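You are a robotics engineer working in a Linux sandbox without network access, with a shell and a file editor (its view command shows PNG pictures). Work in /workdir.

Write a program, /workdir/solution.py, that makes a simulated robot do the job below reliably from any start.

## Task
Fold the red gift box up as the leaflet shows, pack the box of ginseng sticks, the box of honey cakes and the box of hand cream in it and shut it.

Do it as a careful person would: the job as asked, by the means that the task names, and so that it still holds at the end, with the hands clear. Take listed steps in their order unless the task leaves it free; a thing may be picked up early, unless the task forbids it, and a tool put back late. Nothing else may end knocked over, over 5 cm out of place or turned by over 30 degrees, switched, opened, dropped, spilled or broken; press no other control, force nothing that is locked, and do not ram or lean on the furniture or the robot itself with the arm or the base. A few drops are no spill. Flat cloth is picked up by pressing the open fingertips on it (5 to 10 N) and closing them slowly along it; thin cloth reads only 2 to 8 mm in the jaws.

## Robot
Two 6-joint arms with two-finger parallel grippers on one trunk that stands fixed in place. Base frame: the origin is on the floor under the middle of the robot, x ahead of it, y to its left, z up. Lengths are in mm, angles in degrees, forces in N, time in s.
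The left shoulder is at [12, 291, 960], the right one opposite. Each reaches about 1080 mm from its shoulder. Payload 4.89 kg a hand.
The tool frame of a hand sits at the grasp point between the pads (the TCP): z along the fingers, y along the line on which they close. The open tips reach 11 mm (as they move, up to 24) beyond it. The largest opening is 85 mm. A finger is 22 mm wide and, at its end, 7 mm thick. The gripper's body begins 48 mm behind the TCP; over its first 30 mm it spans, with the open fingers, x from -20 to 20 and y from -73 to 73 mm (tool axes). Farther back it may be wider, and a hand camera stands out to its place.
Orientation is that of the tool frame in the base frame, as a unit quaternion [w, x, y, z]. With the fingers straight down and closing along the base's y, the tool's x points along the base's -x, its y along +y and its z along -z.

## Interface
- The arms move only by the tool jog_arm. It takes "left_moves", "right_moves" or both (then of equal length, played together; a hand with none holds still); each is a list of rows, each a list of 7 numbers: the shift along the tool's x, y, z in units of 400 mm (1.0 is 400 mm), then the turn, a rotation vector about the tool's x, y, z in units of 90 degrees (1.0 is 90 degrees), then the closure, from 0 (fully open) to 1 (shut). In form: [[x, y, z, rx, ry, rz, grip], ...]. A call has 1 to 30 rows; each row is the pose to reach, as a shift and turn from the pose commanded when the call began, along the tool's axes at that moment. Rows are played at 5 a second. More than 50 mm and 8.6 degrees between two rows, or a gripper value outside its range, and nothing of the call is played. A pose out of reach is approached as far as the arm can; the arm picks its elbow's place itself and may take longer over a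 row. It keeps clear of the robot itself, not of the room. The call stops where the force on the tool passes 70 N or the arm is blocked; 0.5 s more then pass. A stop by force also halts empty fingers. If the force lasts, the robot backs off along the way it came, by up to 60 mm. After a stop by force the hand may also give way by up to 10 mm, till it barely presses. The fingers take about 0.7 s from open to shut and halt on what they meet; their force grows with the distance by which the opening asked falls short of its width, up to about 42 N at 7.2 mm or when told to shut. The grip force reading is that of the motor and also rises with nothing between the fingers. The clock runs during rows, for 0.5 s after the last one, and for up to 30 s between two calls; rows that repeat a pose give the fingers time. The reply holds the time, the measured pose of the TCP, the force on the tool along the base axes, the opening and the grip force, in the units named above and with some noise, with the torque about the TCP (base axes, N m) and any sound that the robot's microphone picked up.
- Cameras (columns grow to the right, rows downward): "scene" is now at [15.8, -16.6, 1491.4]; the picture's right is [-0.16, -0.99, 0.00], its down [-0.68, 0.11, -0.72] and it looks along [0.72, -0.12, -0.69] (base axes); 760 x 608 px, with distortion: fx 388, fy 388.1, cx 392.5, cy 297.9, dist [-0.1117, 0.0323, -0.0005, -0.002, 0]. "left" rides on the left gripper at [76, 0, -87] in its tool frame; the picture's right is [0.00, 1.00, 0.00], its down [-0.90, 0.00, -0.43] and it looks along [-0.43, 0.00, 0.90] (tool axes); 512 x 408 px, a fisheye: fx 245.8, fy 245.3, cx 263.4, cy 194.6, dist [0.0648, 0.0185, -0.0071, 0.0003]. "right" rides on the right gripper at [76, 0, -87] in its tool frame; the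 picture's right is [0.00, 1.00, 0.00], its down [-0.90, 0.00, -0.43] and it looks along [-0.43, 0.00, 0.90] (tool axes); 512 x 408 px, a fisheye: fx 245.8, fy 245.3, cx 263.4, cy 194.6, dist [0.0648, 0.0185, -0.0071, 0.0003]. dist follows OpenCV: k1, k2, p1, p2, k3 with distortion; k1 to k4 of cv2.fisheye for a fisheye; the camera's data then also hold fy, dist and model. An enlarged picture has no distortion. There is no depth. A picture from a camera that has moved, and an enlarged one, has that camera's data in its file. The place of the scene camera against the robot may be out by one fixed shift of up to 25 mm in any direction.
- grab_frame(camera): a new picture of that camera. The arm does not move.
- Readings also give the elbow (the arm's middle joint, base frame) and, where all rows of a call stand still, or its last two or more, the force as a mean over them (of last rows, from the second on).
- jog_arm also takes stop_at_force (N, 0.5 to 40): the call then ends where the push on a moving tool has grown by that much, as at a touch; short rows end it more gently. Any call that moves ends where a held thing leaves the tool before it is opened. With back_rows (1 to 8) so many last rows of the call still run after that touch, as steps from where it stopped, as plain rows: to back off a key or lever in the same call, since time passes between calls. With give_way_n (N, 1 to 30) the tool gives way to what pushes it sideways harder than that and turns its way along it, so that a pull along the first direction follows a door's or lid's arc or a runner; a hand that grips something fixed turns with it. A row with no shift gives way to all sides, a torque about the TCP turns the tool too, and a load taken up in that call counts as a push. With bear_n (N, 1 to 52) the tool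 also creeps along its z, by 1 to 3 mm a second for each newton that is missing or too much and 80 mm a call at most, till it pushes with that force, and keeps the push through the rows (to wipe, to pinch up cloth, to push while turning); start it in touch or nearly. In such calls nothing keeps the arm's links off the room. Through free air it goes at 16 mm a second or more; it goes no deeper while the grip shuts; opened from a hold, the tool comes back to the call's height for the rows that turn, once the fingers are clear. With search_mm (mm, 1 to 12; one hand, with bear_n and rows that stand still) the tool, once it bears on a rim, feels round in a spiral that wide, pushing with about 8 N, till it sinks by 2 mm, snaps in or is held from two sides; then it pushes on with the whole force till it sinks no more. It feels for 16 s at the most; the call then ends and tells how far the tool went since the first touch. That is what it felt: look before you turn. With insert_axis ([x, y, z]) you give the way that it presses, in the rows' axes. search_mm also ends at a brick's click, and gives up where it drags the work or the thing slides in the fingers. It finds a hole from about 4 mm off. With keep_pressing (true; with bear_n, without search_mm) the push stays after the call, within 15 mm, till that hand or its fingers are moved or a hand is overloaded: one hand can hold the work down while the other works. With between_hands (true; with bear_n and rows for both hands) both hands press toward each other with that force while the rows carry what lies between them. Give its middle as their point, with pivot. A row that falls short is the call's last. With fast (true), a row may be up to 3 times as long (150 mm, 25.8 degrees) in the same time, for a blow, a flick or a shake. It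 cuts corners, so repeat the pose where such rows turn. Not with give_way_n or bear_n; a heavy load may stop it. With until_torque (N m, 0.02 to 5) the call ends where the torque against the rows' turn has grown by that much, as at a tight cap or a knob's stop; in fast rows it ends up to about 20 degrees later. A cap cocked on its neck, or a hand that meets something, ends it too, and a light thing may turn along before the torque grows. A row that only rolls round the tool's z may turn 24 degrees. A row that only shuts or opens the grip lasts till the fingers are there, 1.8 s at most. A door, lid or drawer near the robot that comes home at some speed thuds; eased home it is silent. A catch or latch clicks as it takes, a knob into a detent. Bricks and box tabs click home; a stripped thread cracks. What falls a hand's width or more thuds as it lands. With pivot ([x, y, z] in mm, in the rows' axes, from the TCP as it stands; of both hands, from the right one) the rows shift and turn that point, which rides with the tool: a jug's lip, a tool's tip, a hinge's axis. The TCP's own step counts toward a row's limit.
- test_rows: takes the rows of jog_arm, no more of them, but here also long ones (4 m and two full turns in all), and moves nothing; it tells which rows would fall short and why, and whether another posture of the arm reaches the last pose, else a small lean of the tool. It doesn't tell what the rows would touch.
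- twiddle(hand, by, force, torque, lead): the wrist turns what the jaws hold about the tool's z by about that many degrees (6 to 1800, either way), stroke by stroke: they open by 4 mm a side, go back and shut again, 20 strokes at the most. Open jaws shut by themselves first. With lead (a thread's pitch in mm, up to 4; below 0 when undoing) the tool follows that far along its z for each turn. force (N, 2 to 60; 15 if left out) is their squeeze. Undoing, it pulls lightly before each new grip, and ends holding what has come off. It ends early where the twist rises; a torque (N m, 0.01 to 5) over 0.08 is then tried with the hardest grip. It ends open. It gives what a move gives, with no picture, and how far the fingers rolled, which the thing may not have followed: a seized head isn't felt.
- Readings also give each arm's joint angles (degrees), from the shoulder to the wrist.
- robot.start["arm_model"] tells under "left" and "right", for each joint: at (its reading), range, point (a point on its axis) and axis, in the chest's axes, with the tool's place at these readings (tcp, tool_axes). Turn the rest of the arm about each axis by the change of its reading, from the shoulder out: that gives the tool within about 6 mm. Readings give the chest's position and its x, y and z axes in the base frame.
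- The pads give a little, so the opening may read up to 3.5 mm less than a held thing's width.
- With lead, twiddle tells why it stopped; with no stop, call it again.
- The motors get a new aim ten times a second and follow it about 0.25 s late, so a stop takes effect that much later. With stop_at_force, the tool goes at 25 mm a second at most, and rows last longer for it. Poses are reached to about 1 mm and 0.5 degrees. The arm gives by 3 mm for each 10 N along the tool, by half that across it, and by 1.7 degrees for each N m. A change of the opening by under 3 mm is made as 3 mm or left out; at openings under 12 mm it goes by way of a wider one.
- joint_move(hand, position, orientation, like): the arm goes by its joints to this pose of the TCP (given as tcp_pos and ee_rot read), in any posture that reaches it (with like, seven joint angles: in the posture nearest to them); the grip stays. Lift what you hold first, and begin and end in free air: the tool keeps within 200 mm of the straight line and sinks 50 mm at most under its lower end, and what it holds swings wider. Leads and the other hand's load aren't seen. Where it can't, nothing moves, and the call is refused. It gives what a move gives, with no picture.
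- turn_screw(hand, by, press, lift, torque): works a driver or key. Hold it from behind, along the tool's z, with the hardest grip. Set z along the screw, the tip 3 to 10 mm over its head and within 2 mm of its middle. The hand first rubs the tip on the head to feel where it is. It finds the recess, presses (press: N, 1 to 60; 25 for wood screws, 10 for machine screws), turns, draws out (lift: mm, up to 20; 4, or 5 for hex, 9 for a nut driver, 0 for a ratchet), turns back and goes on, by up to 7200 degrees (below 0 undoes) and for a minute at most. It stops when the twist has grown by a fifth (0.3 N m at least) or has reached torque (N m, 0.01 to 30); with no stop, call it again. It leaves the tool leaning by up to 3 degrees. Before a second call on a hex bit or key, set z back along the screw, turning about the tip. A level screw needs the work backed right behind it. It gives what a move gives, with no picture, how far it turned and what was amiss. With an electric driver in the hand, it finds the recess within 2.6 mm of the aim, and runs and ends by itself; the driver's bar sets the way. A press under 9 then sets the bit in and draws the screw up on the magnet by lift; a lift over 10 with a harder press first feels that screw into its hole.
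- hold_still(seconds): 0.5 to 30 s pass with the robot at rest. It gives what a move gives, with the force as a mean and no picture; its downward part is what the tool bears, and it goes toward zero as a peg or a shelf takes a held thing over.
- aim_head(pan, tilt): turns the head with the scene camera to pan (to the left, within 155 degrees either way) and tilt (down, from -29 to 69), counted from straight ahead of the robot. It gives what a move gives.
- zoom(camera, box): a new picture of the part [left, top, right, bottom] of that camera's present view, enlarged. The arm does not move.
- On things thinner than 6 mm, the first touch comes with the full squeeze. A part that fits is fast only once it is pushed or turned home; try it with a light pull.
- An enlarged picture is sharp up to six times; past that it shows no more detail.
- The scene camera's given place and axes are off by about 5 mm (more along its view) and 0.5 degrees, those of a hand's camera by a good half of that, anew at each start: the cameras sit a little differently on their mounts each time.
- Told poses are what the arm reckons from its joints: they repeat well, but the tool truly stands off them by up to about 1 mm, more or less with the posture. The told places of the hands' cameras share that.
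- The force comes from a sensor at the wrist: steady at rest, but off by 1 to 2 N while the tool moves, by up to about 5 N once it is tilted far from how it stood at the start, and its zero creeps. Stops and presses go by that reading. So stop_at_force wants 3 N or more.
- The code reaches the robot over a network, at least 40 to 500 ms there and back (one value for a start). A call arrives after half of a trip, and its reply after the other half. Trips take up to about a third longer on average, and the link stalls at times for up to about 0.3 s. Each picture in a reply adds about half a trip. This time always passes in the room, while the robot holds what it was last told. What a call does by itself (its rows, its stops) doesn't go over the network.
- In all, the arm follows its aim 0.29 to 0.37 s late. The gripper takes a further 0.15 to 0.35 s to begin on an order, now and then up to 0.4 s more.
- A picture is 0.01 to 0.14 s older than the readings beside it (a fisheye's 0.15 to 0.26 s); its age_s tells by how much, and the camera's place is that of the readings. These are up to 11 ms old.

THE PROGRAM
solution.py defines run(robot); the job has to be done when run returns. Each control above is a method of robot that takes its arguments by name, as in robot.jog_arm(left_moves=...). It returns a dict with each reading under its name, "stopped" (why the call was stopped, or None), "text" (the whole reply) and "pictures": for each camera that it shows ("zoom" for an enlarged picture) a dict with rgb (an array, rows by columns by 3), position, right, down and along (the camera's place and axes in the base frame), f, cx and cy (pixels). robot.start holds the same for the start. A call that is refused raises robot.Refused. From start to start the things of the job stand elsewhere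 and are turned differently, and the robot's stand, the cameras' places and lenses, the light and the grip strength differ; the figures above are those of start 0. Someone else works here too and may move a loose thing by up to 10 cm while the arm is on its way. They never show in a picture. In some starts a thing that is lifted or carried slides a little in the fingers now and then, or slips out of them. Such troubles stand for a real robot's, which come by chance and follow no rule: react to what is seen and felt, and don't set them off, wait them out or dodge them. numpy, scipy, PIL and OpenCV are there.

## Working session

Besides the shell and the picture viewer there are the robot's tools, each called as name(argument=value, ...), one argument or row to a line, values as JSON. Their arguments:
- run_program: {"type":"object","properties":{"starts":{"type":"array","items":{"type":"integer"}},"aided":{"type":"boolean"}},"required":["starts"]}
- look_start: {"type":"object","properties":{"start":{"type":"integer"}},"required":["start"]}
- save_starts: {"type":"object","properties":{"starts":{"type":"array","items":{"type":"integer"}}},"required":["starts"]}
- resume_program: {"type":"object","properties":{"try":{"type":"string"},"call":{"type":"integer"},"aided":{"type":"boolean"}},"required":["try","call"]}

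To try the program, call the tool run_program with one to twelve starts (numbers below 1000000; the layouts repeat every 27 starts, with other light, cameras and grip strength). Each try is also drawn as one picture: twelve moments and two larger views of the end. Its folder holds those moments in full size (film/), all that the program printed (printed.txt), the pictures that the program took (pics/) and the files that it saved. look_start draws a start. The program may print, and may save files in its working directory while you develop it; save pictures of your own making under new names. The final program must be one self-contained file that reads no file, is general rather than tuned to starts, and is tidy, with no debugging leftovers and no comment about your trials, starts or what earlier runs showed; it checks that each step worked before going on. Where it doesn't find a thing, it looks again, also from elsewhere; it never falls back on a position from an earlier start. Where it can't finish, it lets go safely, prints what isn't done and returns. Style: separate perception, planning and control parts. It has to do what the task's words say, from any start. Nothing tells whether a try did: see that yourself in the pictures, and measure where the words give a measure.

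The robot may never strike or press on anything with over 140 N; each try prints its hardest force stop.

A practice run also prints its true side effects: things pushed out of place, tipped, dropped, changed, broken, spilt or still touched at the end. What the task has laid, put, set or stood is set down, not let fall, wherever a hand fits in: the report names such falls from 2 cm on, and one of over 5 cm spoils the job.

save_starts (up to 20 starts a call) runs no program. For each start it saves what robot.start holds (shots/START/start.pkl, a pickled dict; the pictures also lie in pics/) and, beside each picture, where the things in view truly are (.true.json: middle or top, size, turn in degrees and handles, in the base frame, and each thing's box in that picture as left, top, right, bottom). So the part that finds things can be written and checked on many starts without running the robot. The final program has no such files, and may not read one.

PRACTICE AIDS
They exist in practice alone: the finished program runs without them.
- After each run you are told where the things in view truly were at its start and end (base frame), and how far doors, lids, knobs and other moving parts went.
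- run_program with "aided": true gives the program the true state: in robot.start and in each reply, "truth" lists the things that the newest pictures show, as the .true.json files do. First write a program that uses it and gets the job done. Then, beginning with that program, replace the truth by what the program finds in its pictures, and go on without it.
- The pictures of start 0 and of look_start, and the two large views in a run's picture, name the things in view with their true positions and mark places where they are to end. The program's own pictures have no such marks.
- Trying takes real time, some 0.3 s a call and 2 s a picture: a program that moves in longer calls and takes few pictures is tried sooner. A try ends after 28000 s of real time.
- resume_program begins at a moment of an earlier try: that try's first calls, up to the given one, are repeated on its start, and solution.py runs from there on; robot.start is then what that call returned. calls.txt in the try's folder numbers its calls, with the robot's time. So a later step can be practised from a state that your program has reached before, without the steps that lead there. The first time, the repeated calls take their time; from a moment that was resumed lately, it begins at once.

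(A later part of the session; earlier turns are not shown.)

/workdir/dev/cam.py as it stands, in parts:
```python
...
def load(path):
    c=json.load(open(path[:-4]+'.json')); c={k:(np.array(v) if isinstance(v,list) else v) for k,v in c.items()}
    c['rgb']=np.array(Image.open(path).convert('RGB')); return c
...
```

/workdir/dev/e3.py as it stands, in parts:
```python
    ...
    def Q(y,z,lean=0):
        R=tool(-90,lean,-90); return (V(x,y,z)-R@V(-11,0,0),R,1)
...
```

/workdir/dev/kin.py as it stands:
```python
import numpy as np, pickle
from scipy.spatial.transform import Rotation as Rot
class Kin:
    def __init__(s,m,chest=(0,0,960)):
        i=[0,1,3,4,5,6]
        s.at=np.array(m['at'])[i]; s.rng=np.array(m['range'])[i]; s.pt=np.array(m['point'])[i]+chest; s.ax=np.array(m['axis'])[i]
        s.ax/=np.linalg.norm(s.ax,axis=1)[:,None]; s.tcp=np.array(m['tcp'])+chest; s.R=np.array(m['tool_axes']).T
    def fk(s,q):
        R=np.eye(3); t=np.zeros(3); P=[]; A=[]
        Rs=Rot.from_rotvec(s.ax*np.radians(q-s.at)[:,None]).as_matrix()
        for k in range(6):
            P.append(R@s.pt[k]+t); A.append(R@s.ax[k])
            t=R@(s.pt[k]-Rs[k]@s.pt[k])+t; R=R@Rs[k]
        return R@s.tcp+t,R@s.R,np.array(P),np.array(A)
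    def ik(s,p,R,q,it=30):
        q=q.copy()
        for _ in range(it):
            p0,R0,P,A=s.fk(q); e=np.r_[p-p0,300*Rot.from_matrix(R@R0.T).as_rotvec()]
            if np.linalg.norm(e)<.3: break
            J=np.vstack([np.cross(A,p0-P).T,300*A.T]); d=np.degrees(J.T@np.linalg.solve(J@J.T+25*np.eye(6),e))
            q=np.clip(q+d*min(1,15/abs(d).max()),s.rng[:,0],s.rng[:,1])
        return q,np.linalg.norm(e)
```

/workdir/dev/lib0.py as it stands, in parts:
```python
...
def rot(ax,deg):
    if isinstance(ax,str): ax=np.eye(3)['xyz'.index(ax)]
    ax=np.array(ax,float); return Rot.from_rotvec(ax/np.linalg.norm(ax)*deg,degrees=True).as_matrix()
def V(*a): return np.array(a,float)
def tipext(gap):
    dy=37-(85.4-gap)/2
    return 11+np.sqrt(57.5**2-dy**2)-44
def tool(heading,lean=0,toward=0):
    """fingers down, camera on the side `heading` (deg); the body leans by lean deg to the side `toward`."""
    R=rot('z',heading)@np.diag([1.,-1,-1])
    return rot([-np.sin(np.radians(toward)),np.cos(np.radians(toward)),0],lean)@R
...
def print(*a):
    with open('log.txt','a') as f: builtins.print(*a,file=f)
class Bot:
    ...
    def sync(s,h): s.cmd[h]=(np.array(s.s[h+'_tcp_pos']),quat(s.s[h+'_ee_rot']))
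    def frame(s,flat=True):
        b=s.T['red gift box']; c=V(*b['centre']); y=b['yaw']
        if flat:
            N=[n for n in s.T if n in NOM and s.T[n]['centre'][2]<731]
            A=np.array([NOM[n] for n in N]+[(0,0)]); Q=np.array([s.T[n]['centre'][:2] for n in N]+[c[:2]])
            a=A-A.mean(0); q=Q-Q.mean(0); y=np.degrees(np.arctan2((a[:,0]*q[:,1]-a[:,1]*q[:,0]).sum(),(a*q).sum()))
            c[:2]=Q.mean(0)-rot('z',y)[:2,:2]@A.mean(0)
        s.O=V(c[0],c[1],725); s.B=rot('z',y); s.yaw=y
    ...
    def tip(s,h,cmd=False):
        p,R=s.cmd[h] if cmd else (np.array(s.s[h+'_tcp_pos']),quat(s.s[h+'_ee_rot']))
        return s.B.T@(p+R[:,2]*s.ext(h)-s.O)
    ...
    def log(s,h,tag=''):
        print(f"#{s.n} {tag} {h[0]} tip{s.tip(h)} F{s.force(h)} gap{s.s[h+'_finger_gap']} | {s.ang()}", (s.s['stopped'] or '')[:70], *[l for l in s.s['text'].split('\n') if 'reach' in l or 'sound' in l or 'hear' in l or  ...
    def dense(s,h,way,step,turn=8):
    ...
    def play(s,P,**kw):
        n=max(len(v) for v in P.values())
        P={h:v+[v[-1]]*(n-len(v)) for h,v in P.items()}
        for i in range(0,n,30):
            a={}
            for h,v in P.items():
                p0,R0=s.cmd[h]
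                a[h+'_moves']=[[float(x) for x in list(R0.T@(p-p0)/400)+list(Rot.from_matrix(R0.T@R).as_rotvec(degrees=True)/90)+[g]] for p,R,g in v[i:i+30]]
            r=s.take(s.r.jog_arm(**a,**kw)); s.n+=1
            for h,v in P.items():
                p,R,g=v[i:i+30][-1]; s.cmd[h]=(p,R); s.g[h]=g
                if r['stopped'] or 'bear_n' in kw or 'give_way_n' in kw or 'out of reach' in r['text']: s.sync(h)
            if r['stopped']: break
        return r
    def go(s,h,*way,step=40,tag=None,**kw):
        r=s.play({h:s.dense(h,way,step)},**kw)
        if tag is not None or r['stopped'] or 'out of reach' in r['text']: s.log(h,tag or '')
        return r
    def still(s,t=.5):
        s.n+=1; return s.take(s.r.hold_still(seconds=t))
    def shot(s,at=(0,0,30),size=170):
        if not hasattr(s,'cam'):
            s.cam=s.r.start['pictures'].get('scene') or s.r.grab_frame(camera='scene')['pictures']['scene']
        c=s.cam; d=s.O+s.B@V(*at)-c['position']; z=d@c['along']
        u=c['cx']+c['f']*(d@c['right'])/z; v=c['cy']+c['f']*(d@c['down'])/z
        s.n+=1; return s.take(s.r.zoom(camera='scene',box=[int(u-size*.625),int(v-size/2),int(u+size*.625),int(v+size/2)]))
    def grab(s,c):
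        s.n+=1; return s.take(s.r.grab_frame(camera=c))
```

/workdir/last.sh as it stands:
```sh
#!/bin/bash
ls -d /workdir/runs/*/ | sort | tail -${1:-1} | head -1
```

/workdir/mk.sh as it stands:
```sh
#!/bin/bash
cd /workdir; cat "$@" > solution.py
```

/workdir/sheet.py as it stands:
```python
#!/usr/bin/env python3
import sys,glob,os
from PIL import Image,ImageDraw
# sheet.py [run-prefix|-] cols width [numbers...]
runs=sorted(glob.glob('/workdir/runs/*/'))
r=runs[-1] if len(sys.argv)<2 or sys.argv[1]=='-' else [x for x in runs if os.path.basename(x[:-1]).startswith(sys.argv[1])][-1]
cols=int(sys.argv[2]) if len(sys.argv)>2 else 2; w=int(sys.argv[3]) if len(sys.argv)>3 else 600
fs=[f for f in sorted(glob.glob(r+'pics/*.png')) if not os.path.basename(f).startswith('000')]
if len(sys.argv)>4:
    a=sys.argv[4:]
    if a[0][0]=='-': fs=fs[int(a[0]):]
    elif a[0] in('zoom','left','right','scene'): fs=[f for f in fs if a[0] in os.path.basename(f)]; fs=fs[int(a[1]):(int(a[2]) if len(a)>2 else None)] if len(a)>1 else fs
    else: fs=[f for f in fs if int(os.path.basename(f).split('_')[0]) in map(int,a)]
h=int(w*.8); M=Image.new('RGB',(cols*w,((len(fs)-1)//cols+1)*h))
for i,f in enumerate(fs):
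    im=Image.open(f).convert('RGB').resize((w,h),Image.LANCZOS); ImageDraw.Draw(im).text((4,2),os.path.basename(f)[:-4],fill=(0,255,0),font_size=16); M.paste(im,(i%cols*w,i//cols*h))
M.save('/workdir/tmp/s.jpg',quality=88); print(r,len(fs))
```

View /workdir/tmp/b.jpg

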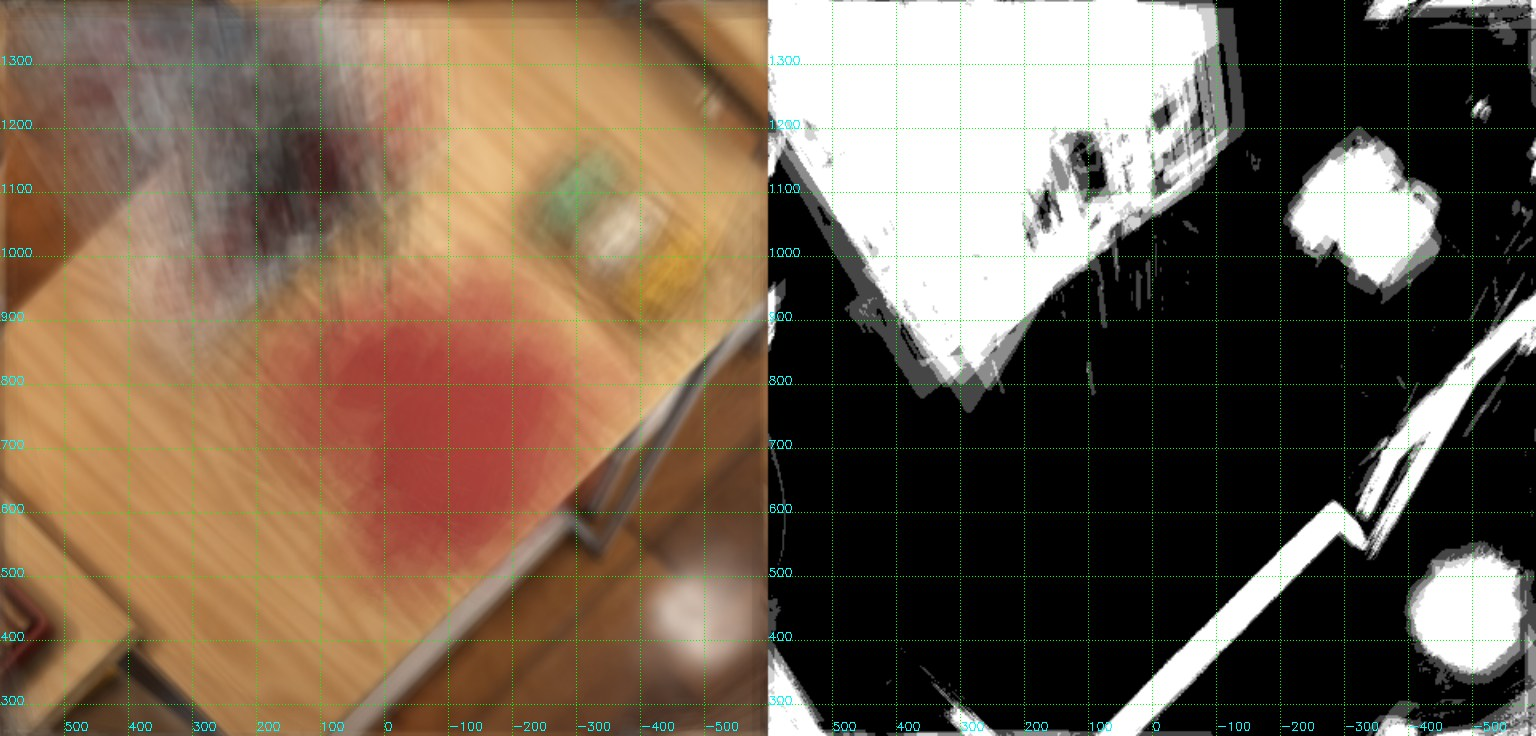

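```bash
cd /workdir
cat > dev/chk.py <<'E'
import numpy as np, cv2
from scipy.spatial.transform import Rotation as Rot
def _seg(a,b,xs,r=6,n=7):
    P=[];a=np.array(a,float);b=np.array(b,float)
    for t in np.linspace(0,1,n):
        for x in xs:
            for k in range(4): P.append((x,*(a+(b-a)*t+r*np.array([np.cos(k*np.pi/2),np.sin(k*np.pi/2)]))))
    return P
def gripper(gap):
    dy=37-(85.4-gap)/2; dz=np.sqrt(57.5**2-dy**2); fi=np.array([13.2+dy,60.9+dz]); fo=fi+(18,-6.5); tip=fi[1]+44.5
    th=np.radians(45.8*(1-gap/85)); cj=np.array([30.6+31.5*np.cos(th)+6.1*np.sin(th),54.9+31.5*np.sin(th)-6.1*np.cos(th)])
    G={}
    G['pad']=[(x,gap/2+y,tip-z) for x in(-11,0,11) for y in(0,7) for z in np.linspace(0,37,9)]
    G['fol']=[(x,gap/2+y,tip-z) for x in(-7,7) for y,z in((10,7),(13,11),(14,20),(18,30),(24,40))]+_seg(fi,fo,(-13.5,13.5),5,3)
    G['link']=_seg(fo,cj,(-13.5,13.5))+_seg((13.2,60.9),fi,(-19.5,19.5),5)+_seg((30.6,54.9),cj,(-13,13))
    G={k:np.vstack([np.array(v),np.array(v)*(1,-1,1)]) for k,v in G.items()}
    A=np.linspace(0,2*np.pi,24,endpoint=False)
    G['body']=np.array([(r*np.cos(a),r*np.sin(a),z) for z,r in((55,37),(40,38),(20,38),(0,38),(-20,40),(-45,40),(-70,44),(-100,44),(-130,44),(-155,44)) for a in A]+[(x,y,z) for x in(-22,0,22) for y in(-22,0,22) for z in(75,)]+[(x,y,65) for x in(-30,30) for y in(-25,0,25)])
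    G['cam']=np.array([(76+x,y,138.4-87+z) for x in(-20,0,20) for y in(-15,0,15) for z in(-30,-12,6)]+[(x,0,20) for x in(45,55)])
    return {k:v-(0,0,138.4) for k,v in G.items()}
def _T(ax,p,deg):
    R=Rot.from_rotvec(np.array(ax,float)*deg,degrees=True).as_matrix(); M=np.eye(4); M[:3,:3]=R; M[:3,3]=np.array(p)-R@p; return M
def panels(A):
    g=lambda k:A.get(k,0); P={}
    rect=lambda x0,x1,y0,y1:[(x0,y0),(x1,y0),(x1,y1),(x0,y1)]
    F=_T((-1,0,0),(0,-59,1.5),g('F')); B=_T((1,0,0),(0,59,1.5),g('B')); L=B@_T((1,0,0),(0,134,1.5),g('L'))
    P['base']=(np.eye(4),rect(-98,98,-59,59)); P['F']=(F,rect(-96,96,-134.5,-59)); P['B']=(B,rect(-96,96,59,134)); P['L']=(L,rect(-87,87,134,249))
    P['T']=(L@_T((1,0,0),(0,248.4,1.5),g('T')),[(-81,249),(81,249),(81,303),(76,312),(66,317),(-66,317),(-76,312),(-81,303)])
    for n,s in(('l',-1),('r',1)):
        ear=[(95,62),(146,62.5),(149,66),(149,117),(125,130.5),(95,132)]; ax=(0,-s,0); m=lambda Q,t=1:[(s*x,t*y) for x,y in Q]
        P[n+'be']=(B@_T(ax,(s*95,0,1.5),g(n+'be')),m(ear)); P[n+'fe']=(F@_T(ax,(s*95,0,1.5),g(n+'fe')),m(ear,-1))
        P[n+'w']=(L@_T(ax,(s*87,0,1.5),g(n+'w')),m([(87,138),(98,139),(120,149),(140,168),(152,187),(152,219),(87,243)]))
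        O=_T(ax,(s*98.3,0,1.5),g(n+'o')); S=O@_T(ax,(s*173.3,0,1.5),g(n+'t')); I=S@_T(ax,(s*180.1,0,1.5),g(n+'i'))
        P[n+'o']=(O,m(rect(98.3,174,-60.5,60.5))); P[n+'t']=(S,m(rect(173.3,180.1,-57,57))); P[n+'i']=(I,m([(180.1,-57),(255,-53),(255,53),(180.1,57)]))
    return P
def pdist(pts,M,poly):
    q=(pts-M[:3,3])@M[:3,:3]; a=np.array(poly,float); e=np.roll(a,-1,0)-a
    d=q[:,None,:2]-a; t=np.clip((d*e).sum(2)/(e*e).sum(1),0,1); de=np.linalg.norm(d-t[...,None]*e,axis=2).min(1)
    cr=e[:,0]*d[...,1]-e[:,1]*d[...,0]; inside=(cr>=0).all(1)|(cr<=0).all(1); de[inside]=0
    return np.hypot(de,np.maximum(abs(q[:,2]-1.5)-1.5,0))
def clear(p,R,gap,A,skip=()):
    """TCP pose in box frame -> sorted list of (distance, part, panel)"""
    out=[]; P=panels(A)
    for k,v in gripper(gap).items():
        w=v@R.T+p; out.append((round(float(w[:,2].min()),1),k,'table'))
        for n,(M,poly) in P.items():
            if (k,n) in skip or n in skip: continue
            out.append((round(float(pdist(w,M,poly).min()),1),k,n))
    return sorted(o for o in out if o[1:] not in skip)
def pair(p,R,g,p2,R2,g2):
    from scipy.spatial import cKDTree
    a=np.vstack(list(gripper(g).values()))@R.T+p; b=np.vstack(list(gripper(g2).values()))@R2.T+p2
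    return round(float(cKDTree(a).query(b)[0].min()),1)
E
python3 - <<'E'
s=open('/workdir/dev/lib0.py').read()
s=s.replace("""                if r['stopped'] or 'bear_n' in kw or 'give_way_n' in kw or 'out of reach' in r['text']: s.sync(h)
""","""                if r['stopped'] or 'bear_n' in kw or 'give_way_n' in kw or 'out of reach' in r['text']: s.sync(h); s.dirty.add(h)
                elif h in s.dirty and np.linalg.norm(r[h+'_contact_force'])<4: s.sync(h); s.dirty.discard(h)
""").replace("s.n=0\n","s.n=0; s.dirty=set()\n")
s=s.replace("    def still(s,","""    def both(s,L,R,step=40,tag=None,**kw):
        r=s.play({'left':s.dense('left',L,step),'right':s.dense('right',R,step)},**kw)
        if tag is not None or r['stopped'] or 'out of reach' in r['text']: s.log('left',tag or ''); s.log('right',tag or '')
        return r
    def still(s,""")
s+='''
def G(gap): return 1-gap/85
def padpose(pt,R,gap,out):
    """the tip edge of the pad that lies towards `out` is at pt"""
    s=np.sign(R[:,1]@out); return (V(*pt)-R[:,1]*s*gap/2,R,G(gap))
def hold(b,h,xy,R,gap,force=28,top=3,via=120):
    low=abs(R[2,0])*11+abs(R[2,1])*(gap/2+7)
    b.go(h,((*xy,via),R,G(gap)),((*xy,top+low+6),R))
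    b.go(h,((*xy,top+low-.5-force/3.6),R),step=3,tag='hold')
def letgo(b,h,z=120):
    t=b.tip(h,True); b.go(h,((t[0],t[1],t[2]+14),None),step=5); b.go(h,((t[0],t[1],z),None))
def slide(b):
    b.frame(); y0=b.yaw; c0=b.O[:2].copy(); b.O=V(0,0,725); b.B=np.eye(3); b.yaw=0
    def P(s,c,y,z): return ((*(c+rot('z',y)[:2,0]*s*135),z),tool(y-90 if s<0 else y-90),1)
    b.both([P(-1,c0,y0,120),P(-1,c0,y0,9)],[P(1,c0,y0,120),P(1,c0,y0,9)])
    b.both([P(-1,c0,y0,.5)],[P(1,c0,y0,.5)],step=3,tag='down')
    c1=V(560,0); c2=V(585,60); n=int(max(np.linalg.norm(c1-c0)/20,1))+1; m=int(abs(y0+90)/6)+1
    path=[(c0+(c1-c0)*k/n,y0) for k in range(1,n+1)]+[(c1,y0+(-90-y0)*k/m) for k in range(1,m+1)]+[(c1+(c2-c1)*k/4,-90) for k in range(1,5)]
    b.both([P(-1,c,y,.5) for c,y in path],[P(1,c,y,.5) for c,y in path],tag='slid')
    b.both([P(-1,c2,-90,12),P(-1.6,c2,-90,150)],[P(1,c2,-90,12),P(1.6,c2,-90,150)])
    b.grab('scene'); b.frame(); print('frame',b.O,b.yaw)
def wingpose(a,c,d,gap=40):
    n=V(.346,.938,0); e=V(.938,-.346,0); H=V(0,59,1.5)
    R0=tool(-20.25,7,69.75); Ra=rot('x',a); a1=min(a,90)
    R=rot('x',a1)@rot(e,-a1)@R0
    edge=H+Ra@(V(122,230.1,0)-H)
    if a<83: pt=edge+R[:,2]*d+V(0,0,.2)-c*V(*(rot('x',a1)@rot(e,-a1)@n)[:2],0)
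    else: pt=edge-Ra@n*d
    return padpose(pt,R,gap,V(0,1,0))
def backwall(b,top=155):
    hold(b,'left',(35,5),tool(-90,15,-90),70)
    b.frame()
    w=wingpose(0,-8,0); b.go('right',(w[0]+V(0,0,100),w[1],w[2]),(w[0]+V(0,0,6),w[1],w[2]))
    b.go('right',w,wingpose(0,5,0),step=3,tag='push')
    for a in (10,20,30,40): b.go('right',*[wingpose(k,5,0) for k in range(a-8,a+1,2)],tag=f'a{a}')
    b.go('right',*[wingpose(k,max(0,5-(k-40)/4),min(15,(k-40)*.5)) for k in range(43,89,3)],tag='a88')
    b.shot((0,30,90),200)
    b.go('right',*[wingpose(k,0,15) for k in range(85,39,-5)],tag='a40')
    letgo(b,'left'); hold(b,'left',(-205,0),tool(180,10,180),70)
    for a in (90,120,140,top): b.go('right',*[wingpose(k,0,15) for k in range(a-(48 if a==90 else 28 if a==120 else 12),a+1,4)],tag=f'a{a}')
    b.shot((0,30,90),200)
    for a in (110,90,75): b.go('right',*[wingpose(k,0,15) for k in range(a+(40 if a==110 else 12),a-1,-4)],tag=f'a{a}')
    w=wingpose(75,0,15); b.go('right',(w[0]+V(30,0,40),w[1],w[2]),(w[0]+V(130,0,80),w[1],w[2]),tag='off')
    letgo(b,'left')
    b.shot((0,30,90),200)
'''
open('/workdir/dev/lib0.py','w').write(s)
E
cat > dev/e4.py <<'E'
def run(robot):
    b=Bot(robot); slide(b); backwall(b)
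E
cat > tmp/c1.py <<'E'
import sys; sys.path.insert(0,'dev')
from lib0 import *
from builtins import print
from chk import *; from kin import *
st=pickle.load(open('shots/0/start.pkl','rb')); K={h:Kin(st['arm_model'][h]) for h in('left','right')}
B=rot('z',-90); O=V(585,60,725); Q={h:K[h].at for h in K}
def tcp(w): g=85*(1-w[2]); return V(*w[0])-w[1][:,2]*tipext(g),w[1],g
def show(h,w,A,skip=(),other=None,tag=''):
    p,R,g=tcp(w); q,e=K[h].ik(O+B@p,B@R,Q[h],80); Q[h]=q
    print(tag,clear(p,R,g,A,skip)[:3],q.round(),round(e),other and pair(p,R,g,*tcp(other)))
if __name__=='__main__':
    H=((35,5,3),tool(-90,15,-90),G(70)); show('left',H,{'B':90},[('pad','base'),('pad','table')])
    for a,c,d in((0,5,0),(20,5,0),(40,5,0),(60,0,10),(88,0,15),(120,0,15),(155,0,15)): show('right',wingpose(a,c,d),{'B':a},[('pad','rw')],H,a)
E
python3 tmp/c1.py
```

```text
 [(4.9, 'fol', 'base'), (7.9, 'fol', 'table'), (17.7, 'fol', 'ro')] [ 28.  41. 105. 160.  97.  27.] 0 None
0 [(-0.7, 'pad', 'table'), (5.9, 'fol', 'table'), (6.5, 'fol', 'rw')] [ 16.  62.  53. 109.  86. -54.] 0 147.7
20 [(7.5, 'fol', 'rw'), (20.1, 'pad', 'L'), (30.4, 'fol', 'L')] [ 14.  54.  60. 110.  80. -58.] 0 151.3
40 [(8.2, 'fol', 'rw'), (23.4, 'pad', 'L'), (31.2, 'fol', 'L')] [ 13.  46.  68. 112.  75. -63.] 0 137.1
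60 [(10.4, 'fol', 'rw'), (21.8, 'pad', 'L'), (30.3, 'link', 'rw')] [ 12.  39.  77. 114.  71. -69.] 0 107.9
88 [(10.6, 'fol', 'rw'), (19.5, 'pad', 'L'), (26.1, 'link', 'rw')] [ 13.  29.  91. 117.  69. -78.] 0 54.8
120 [(10.8, 'fol', 'rw'), (19.6, 'pad', 'L'), (28.5, 'fol', 'L')] [ 14.  22. 105. 125.  69. -77.] 0 32.0
155 [(7.2, 'fol', 'rw'), (19.8, 'pad', 'L'), (27.8, 'fol', 'L')] [ 16.  23. 118. 140.  69. -75.] 0 27.6
```

```bash
cd /workdir; sed -i "s/hold(b,'left',(35,5),tool(-90,15,-90),70)/hold(b,'left',(5,5),tool(-90,15,-90),70)/" dev/lib0.py; ./mk.sh dev/lib0.py dev/e4.py
```

```text
(no output)
```

run_program(
  starts=[0],
  aided=true,
)

```text
start 0: the program crashed; ended at 26 s after 11 calls; force stops 0; side effects: none; picture: runs/011_start0/film.png
truly, at the start (base frame, mm): red gift box middle [716.0, -73.0, 726.0], turned -13.0 degrees; box of ginseng sticks middle [931.0, -406.0, 737.0], turned -40.0 degrees; red gift box inside top [717.0, -69.0, 728.0], turned -13.0 degrees; box of honey cakes middle [991.0, -335.0, 737.0], turned -40.0 degrees; box of hand cream middle [1050.0, -265.0, 737.0], turned -40.0 degrees; red gift box front wall middle [695.0, -167.0, 726.0], turned to 0.0 degrees (shut 90.0, open 0.0); red gift box left back ear middle [620.0, 47.0, 726.0], turned to 0.0 degrees (shut 90.0, open 0.0); red gift box left lid wing middle [647.0, 139.0, 726.0], turned to 0.0 degrees (shut 90.0, open 0.0); red gift box left front ear middle [577.0, -138.0, 726.0], turned to -0.0 degrees (shut 90.0, open 0.0); red gift box left wall top middle [544.0, -33.0, 726.0], turned to 0.0 degrees (shut 90.0, open 0.0); red gift box left inner wall middle [505.0, -24.0, 726.0], turned to 0.0 degrees (shut 90.0, open 0.0);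 red gift box left outer wall middle [584.0, -43.0, 726.0], turned to -0.0 degrees (shut 90.0, open 0.0); red gift box right front ear middle [813.0, -193.0, 726.0], turned to -0.0 degrees (shut 90.0, open 0.0); red gift box back wall middle [738.0, 21.0, 726.0], turned to -0.0 degrees (shut 90.0, open 0.0); red gift box lid middle [760.0, 113.0, 726.0], turned to -0.0 degrees (shut 90.0, open 0.0); red gift box tuck flap middle [780.0, 202.0, 726.0], turned to -0.0 degrees (shut 90.0, open 0.0)
truly, at the end (base frame, mm): red gift box middle [593.0, -33.0, 727.0], turned -40.0 degrees; box of ginseng sticks middle [931.0, -406.0, 737.0], turned -40.0 degrees; red gift box inside top [596.0, -30.0, 728.0], turned -40.0 degrees; box of honey cakes middle [991.0, -335.0, 737.0], turned -40.0 degrees; red gift box back wall middle [656.0, 40.0, 727.0], turned to 0.0 degrees (shut 90.0, open 0.0); red gift box front wall middle [531.0, -106.0, 727.0], turned to 0.1 degrees (shut 90.0, open 0.0); red gift box right outer wall middle [697.0, -121.0, 727.0], turned to 0.0 degrees (shut 90.0, open 0.0); red gift box left outer wall middle [490.0, 55.0, 727.0], turned to 0.0 degrees (shut 90.0, open 0.0); red gift box right back ear middle [747.0, -40.0, 727.0], turned to 0.1 degrees (shut 90.0, open 0.0); red gift box right front ear middle [624.0, -184.0, 727.0], turned to 0.1 degrees (shut 90.0, open 0.0); red gift box left back ear middle [563.0, 118.0, 727.0], turned to 0.3 degrees (shut 90.0, open 0.0); red gift box left front ear middle [439.0, -27.0, 727.0], turned to 0.3 degrees (shut 90.0, open 0.0); red gift box right wall top middle [728.0, -148.0, 727.0], turned to 0.1 degrees (shut 90.0, open 0.0); red gift box left wall top middle [459.0, 82.0, 727.0], turned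 to -0.1 degrees (shut 90.0, open 0.0); red gift box lid middle [718.0, 112.0, 727.0], turned to -0.0 degrees (shut 90.0, open 0.0); red gift box right inner wall middle [758.0, -174.0, 727.0], turned to 0.0 degrees (shut 90.0, open 0.0)
truly, parts that move: red gift box front wall turns from 90 (shut) to 0 (open) degrees: 0 at the start, 0 to 0.1 on the way, 0.1 at the end; red gift box left back ear turns from 90 (shut) to 0 (open) degrees: 0 at the start, 0 to 0.3 on the way, 0.3 at the end; red gift box left lid wing turns from 90 (shut) to 0 (open) degrees: 0 at the start, 0 to 0.1 on the way, 0.1 at the end; red gift box left front ear turns from 90 (shut) to 0 (open) degrees: -0 at the start, -0 to 0.3 on the way, 0.3 at the end; red gift box left wall top turns from 90 (shut) to 0 (open) degrees: 0 at the start, -0.1 to 0.1 on the way, -0.1 at the end; red gift box left inner wall turns from 90 (shut) to 0 (open) degrees: 0 at the start, 0 to 0 on the way, -0 at the end; red gift box left outer wall turns from 90 (shut) to 0 (open) degrees: -0 at the start, -0 to -0 on the way, 0 at the end; red gift box right front ear turns from 90 (shut) to 0 (open) degrees: -0 at the start, -0 to 0.1 on the way, 0.1 at the end
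Traceback (most recent call last):
  File "solution.py", line 147, in run
    b=Bot(robot); slide(b); backwall(b)
                            ~~~~~~~~^^^
  File "solution.py", line 134, in backwall
    b.go('right',w,wingpose(0,5,0),step=3,tag='push')
    ~~~~^^^^^^^^^^^^^^^^^^^^^^^^^^^^^^^^^^^^^^^^^^^^^
  File "solution.py", line 84, in go
    r=s.play({h:s.dense(h,way,step)},**kw)
  File "solution.py", line 76, in play
    r=s.take(s.r.jog_arm(**a,**kw)); s.n+=1
             ~~~~~~~~~~~^^^^^^^^^^
Refused: row 1 steps farther than a row can; nothing moved
```

```bash
cd /workdir; cut -c1-170 $(./last.sh)log.txt; ./sheet.py - 2 600
```

```text
#2 down l tip[585.1 -42.8   2.6] F[-0.6  0.5  5. ] gap0.0 |  box[716. -73.   1.] y-13 t0 
#2 down r tip[ 847.8 -102.9    2.8] F[-1.4 -0.2  3.4] gap0.0 |  box[716. -73.   1.] y-13 t0 
#3 slid l tip[584.8 194.8   1.1] F[ 0.  -0.9  0.3] gap0.0 |  box[593. -33.   1.] y-40 t0 
#3 slid r tip[584.4 -75.7   2.9] F[-4.3 -4.7 15.6] gap0.0 |  box[593. -33.   1.] y-40 t0 
frame [593.3 -33.1 725. ] -40.517590986345006
#6  l tip[  1.9   8.  120.2] F[ 0.3 -0.  -0.3] gap70.4 |  box[-0.3 -0.1  2. ] y1 t0  left hand out of reach, approached as far as the arm can: row 8 (row 8: the arm would
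#8 hold l tip[ 3.3  6.5 59.8] F[-4.5  3.8  4.8] gap70.4 |  box[-0.3 -0.1  2. ] y1 t0  left hand out of reach, approached as far as the arm can: row 1 (row 1: the arm woul
#9  r tip[  74.7 -100.   150.3] F[ 4.6 -4.3 -4.6] gap1.2 |  box[-0.4 -0.1  2. ] y1 t0  right hand out of reach, approached as far as the arm can: row 1 (row 1: the arm wo
/workdir/runs/011_start0/ 1
```

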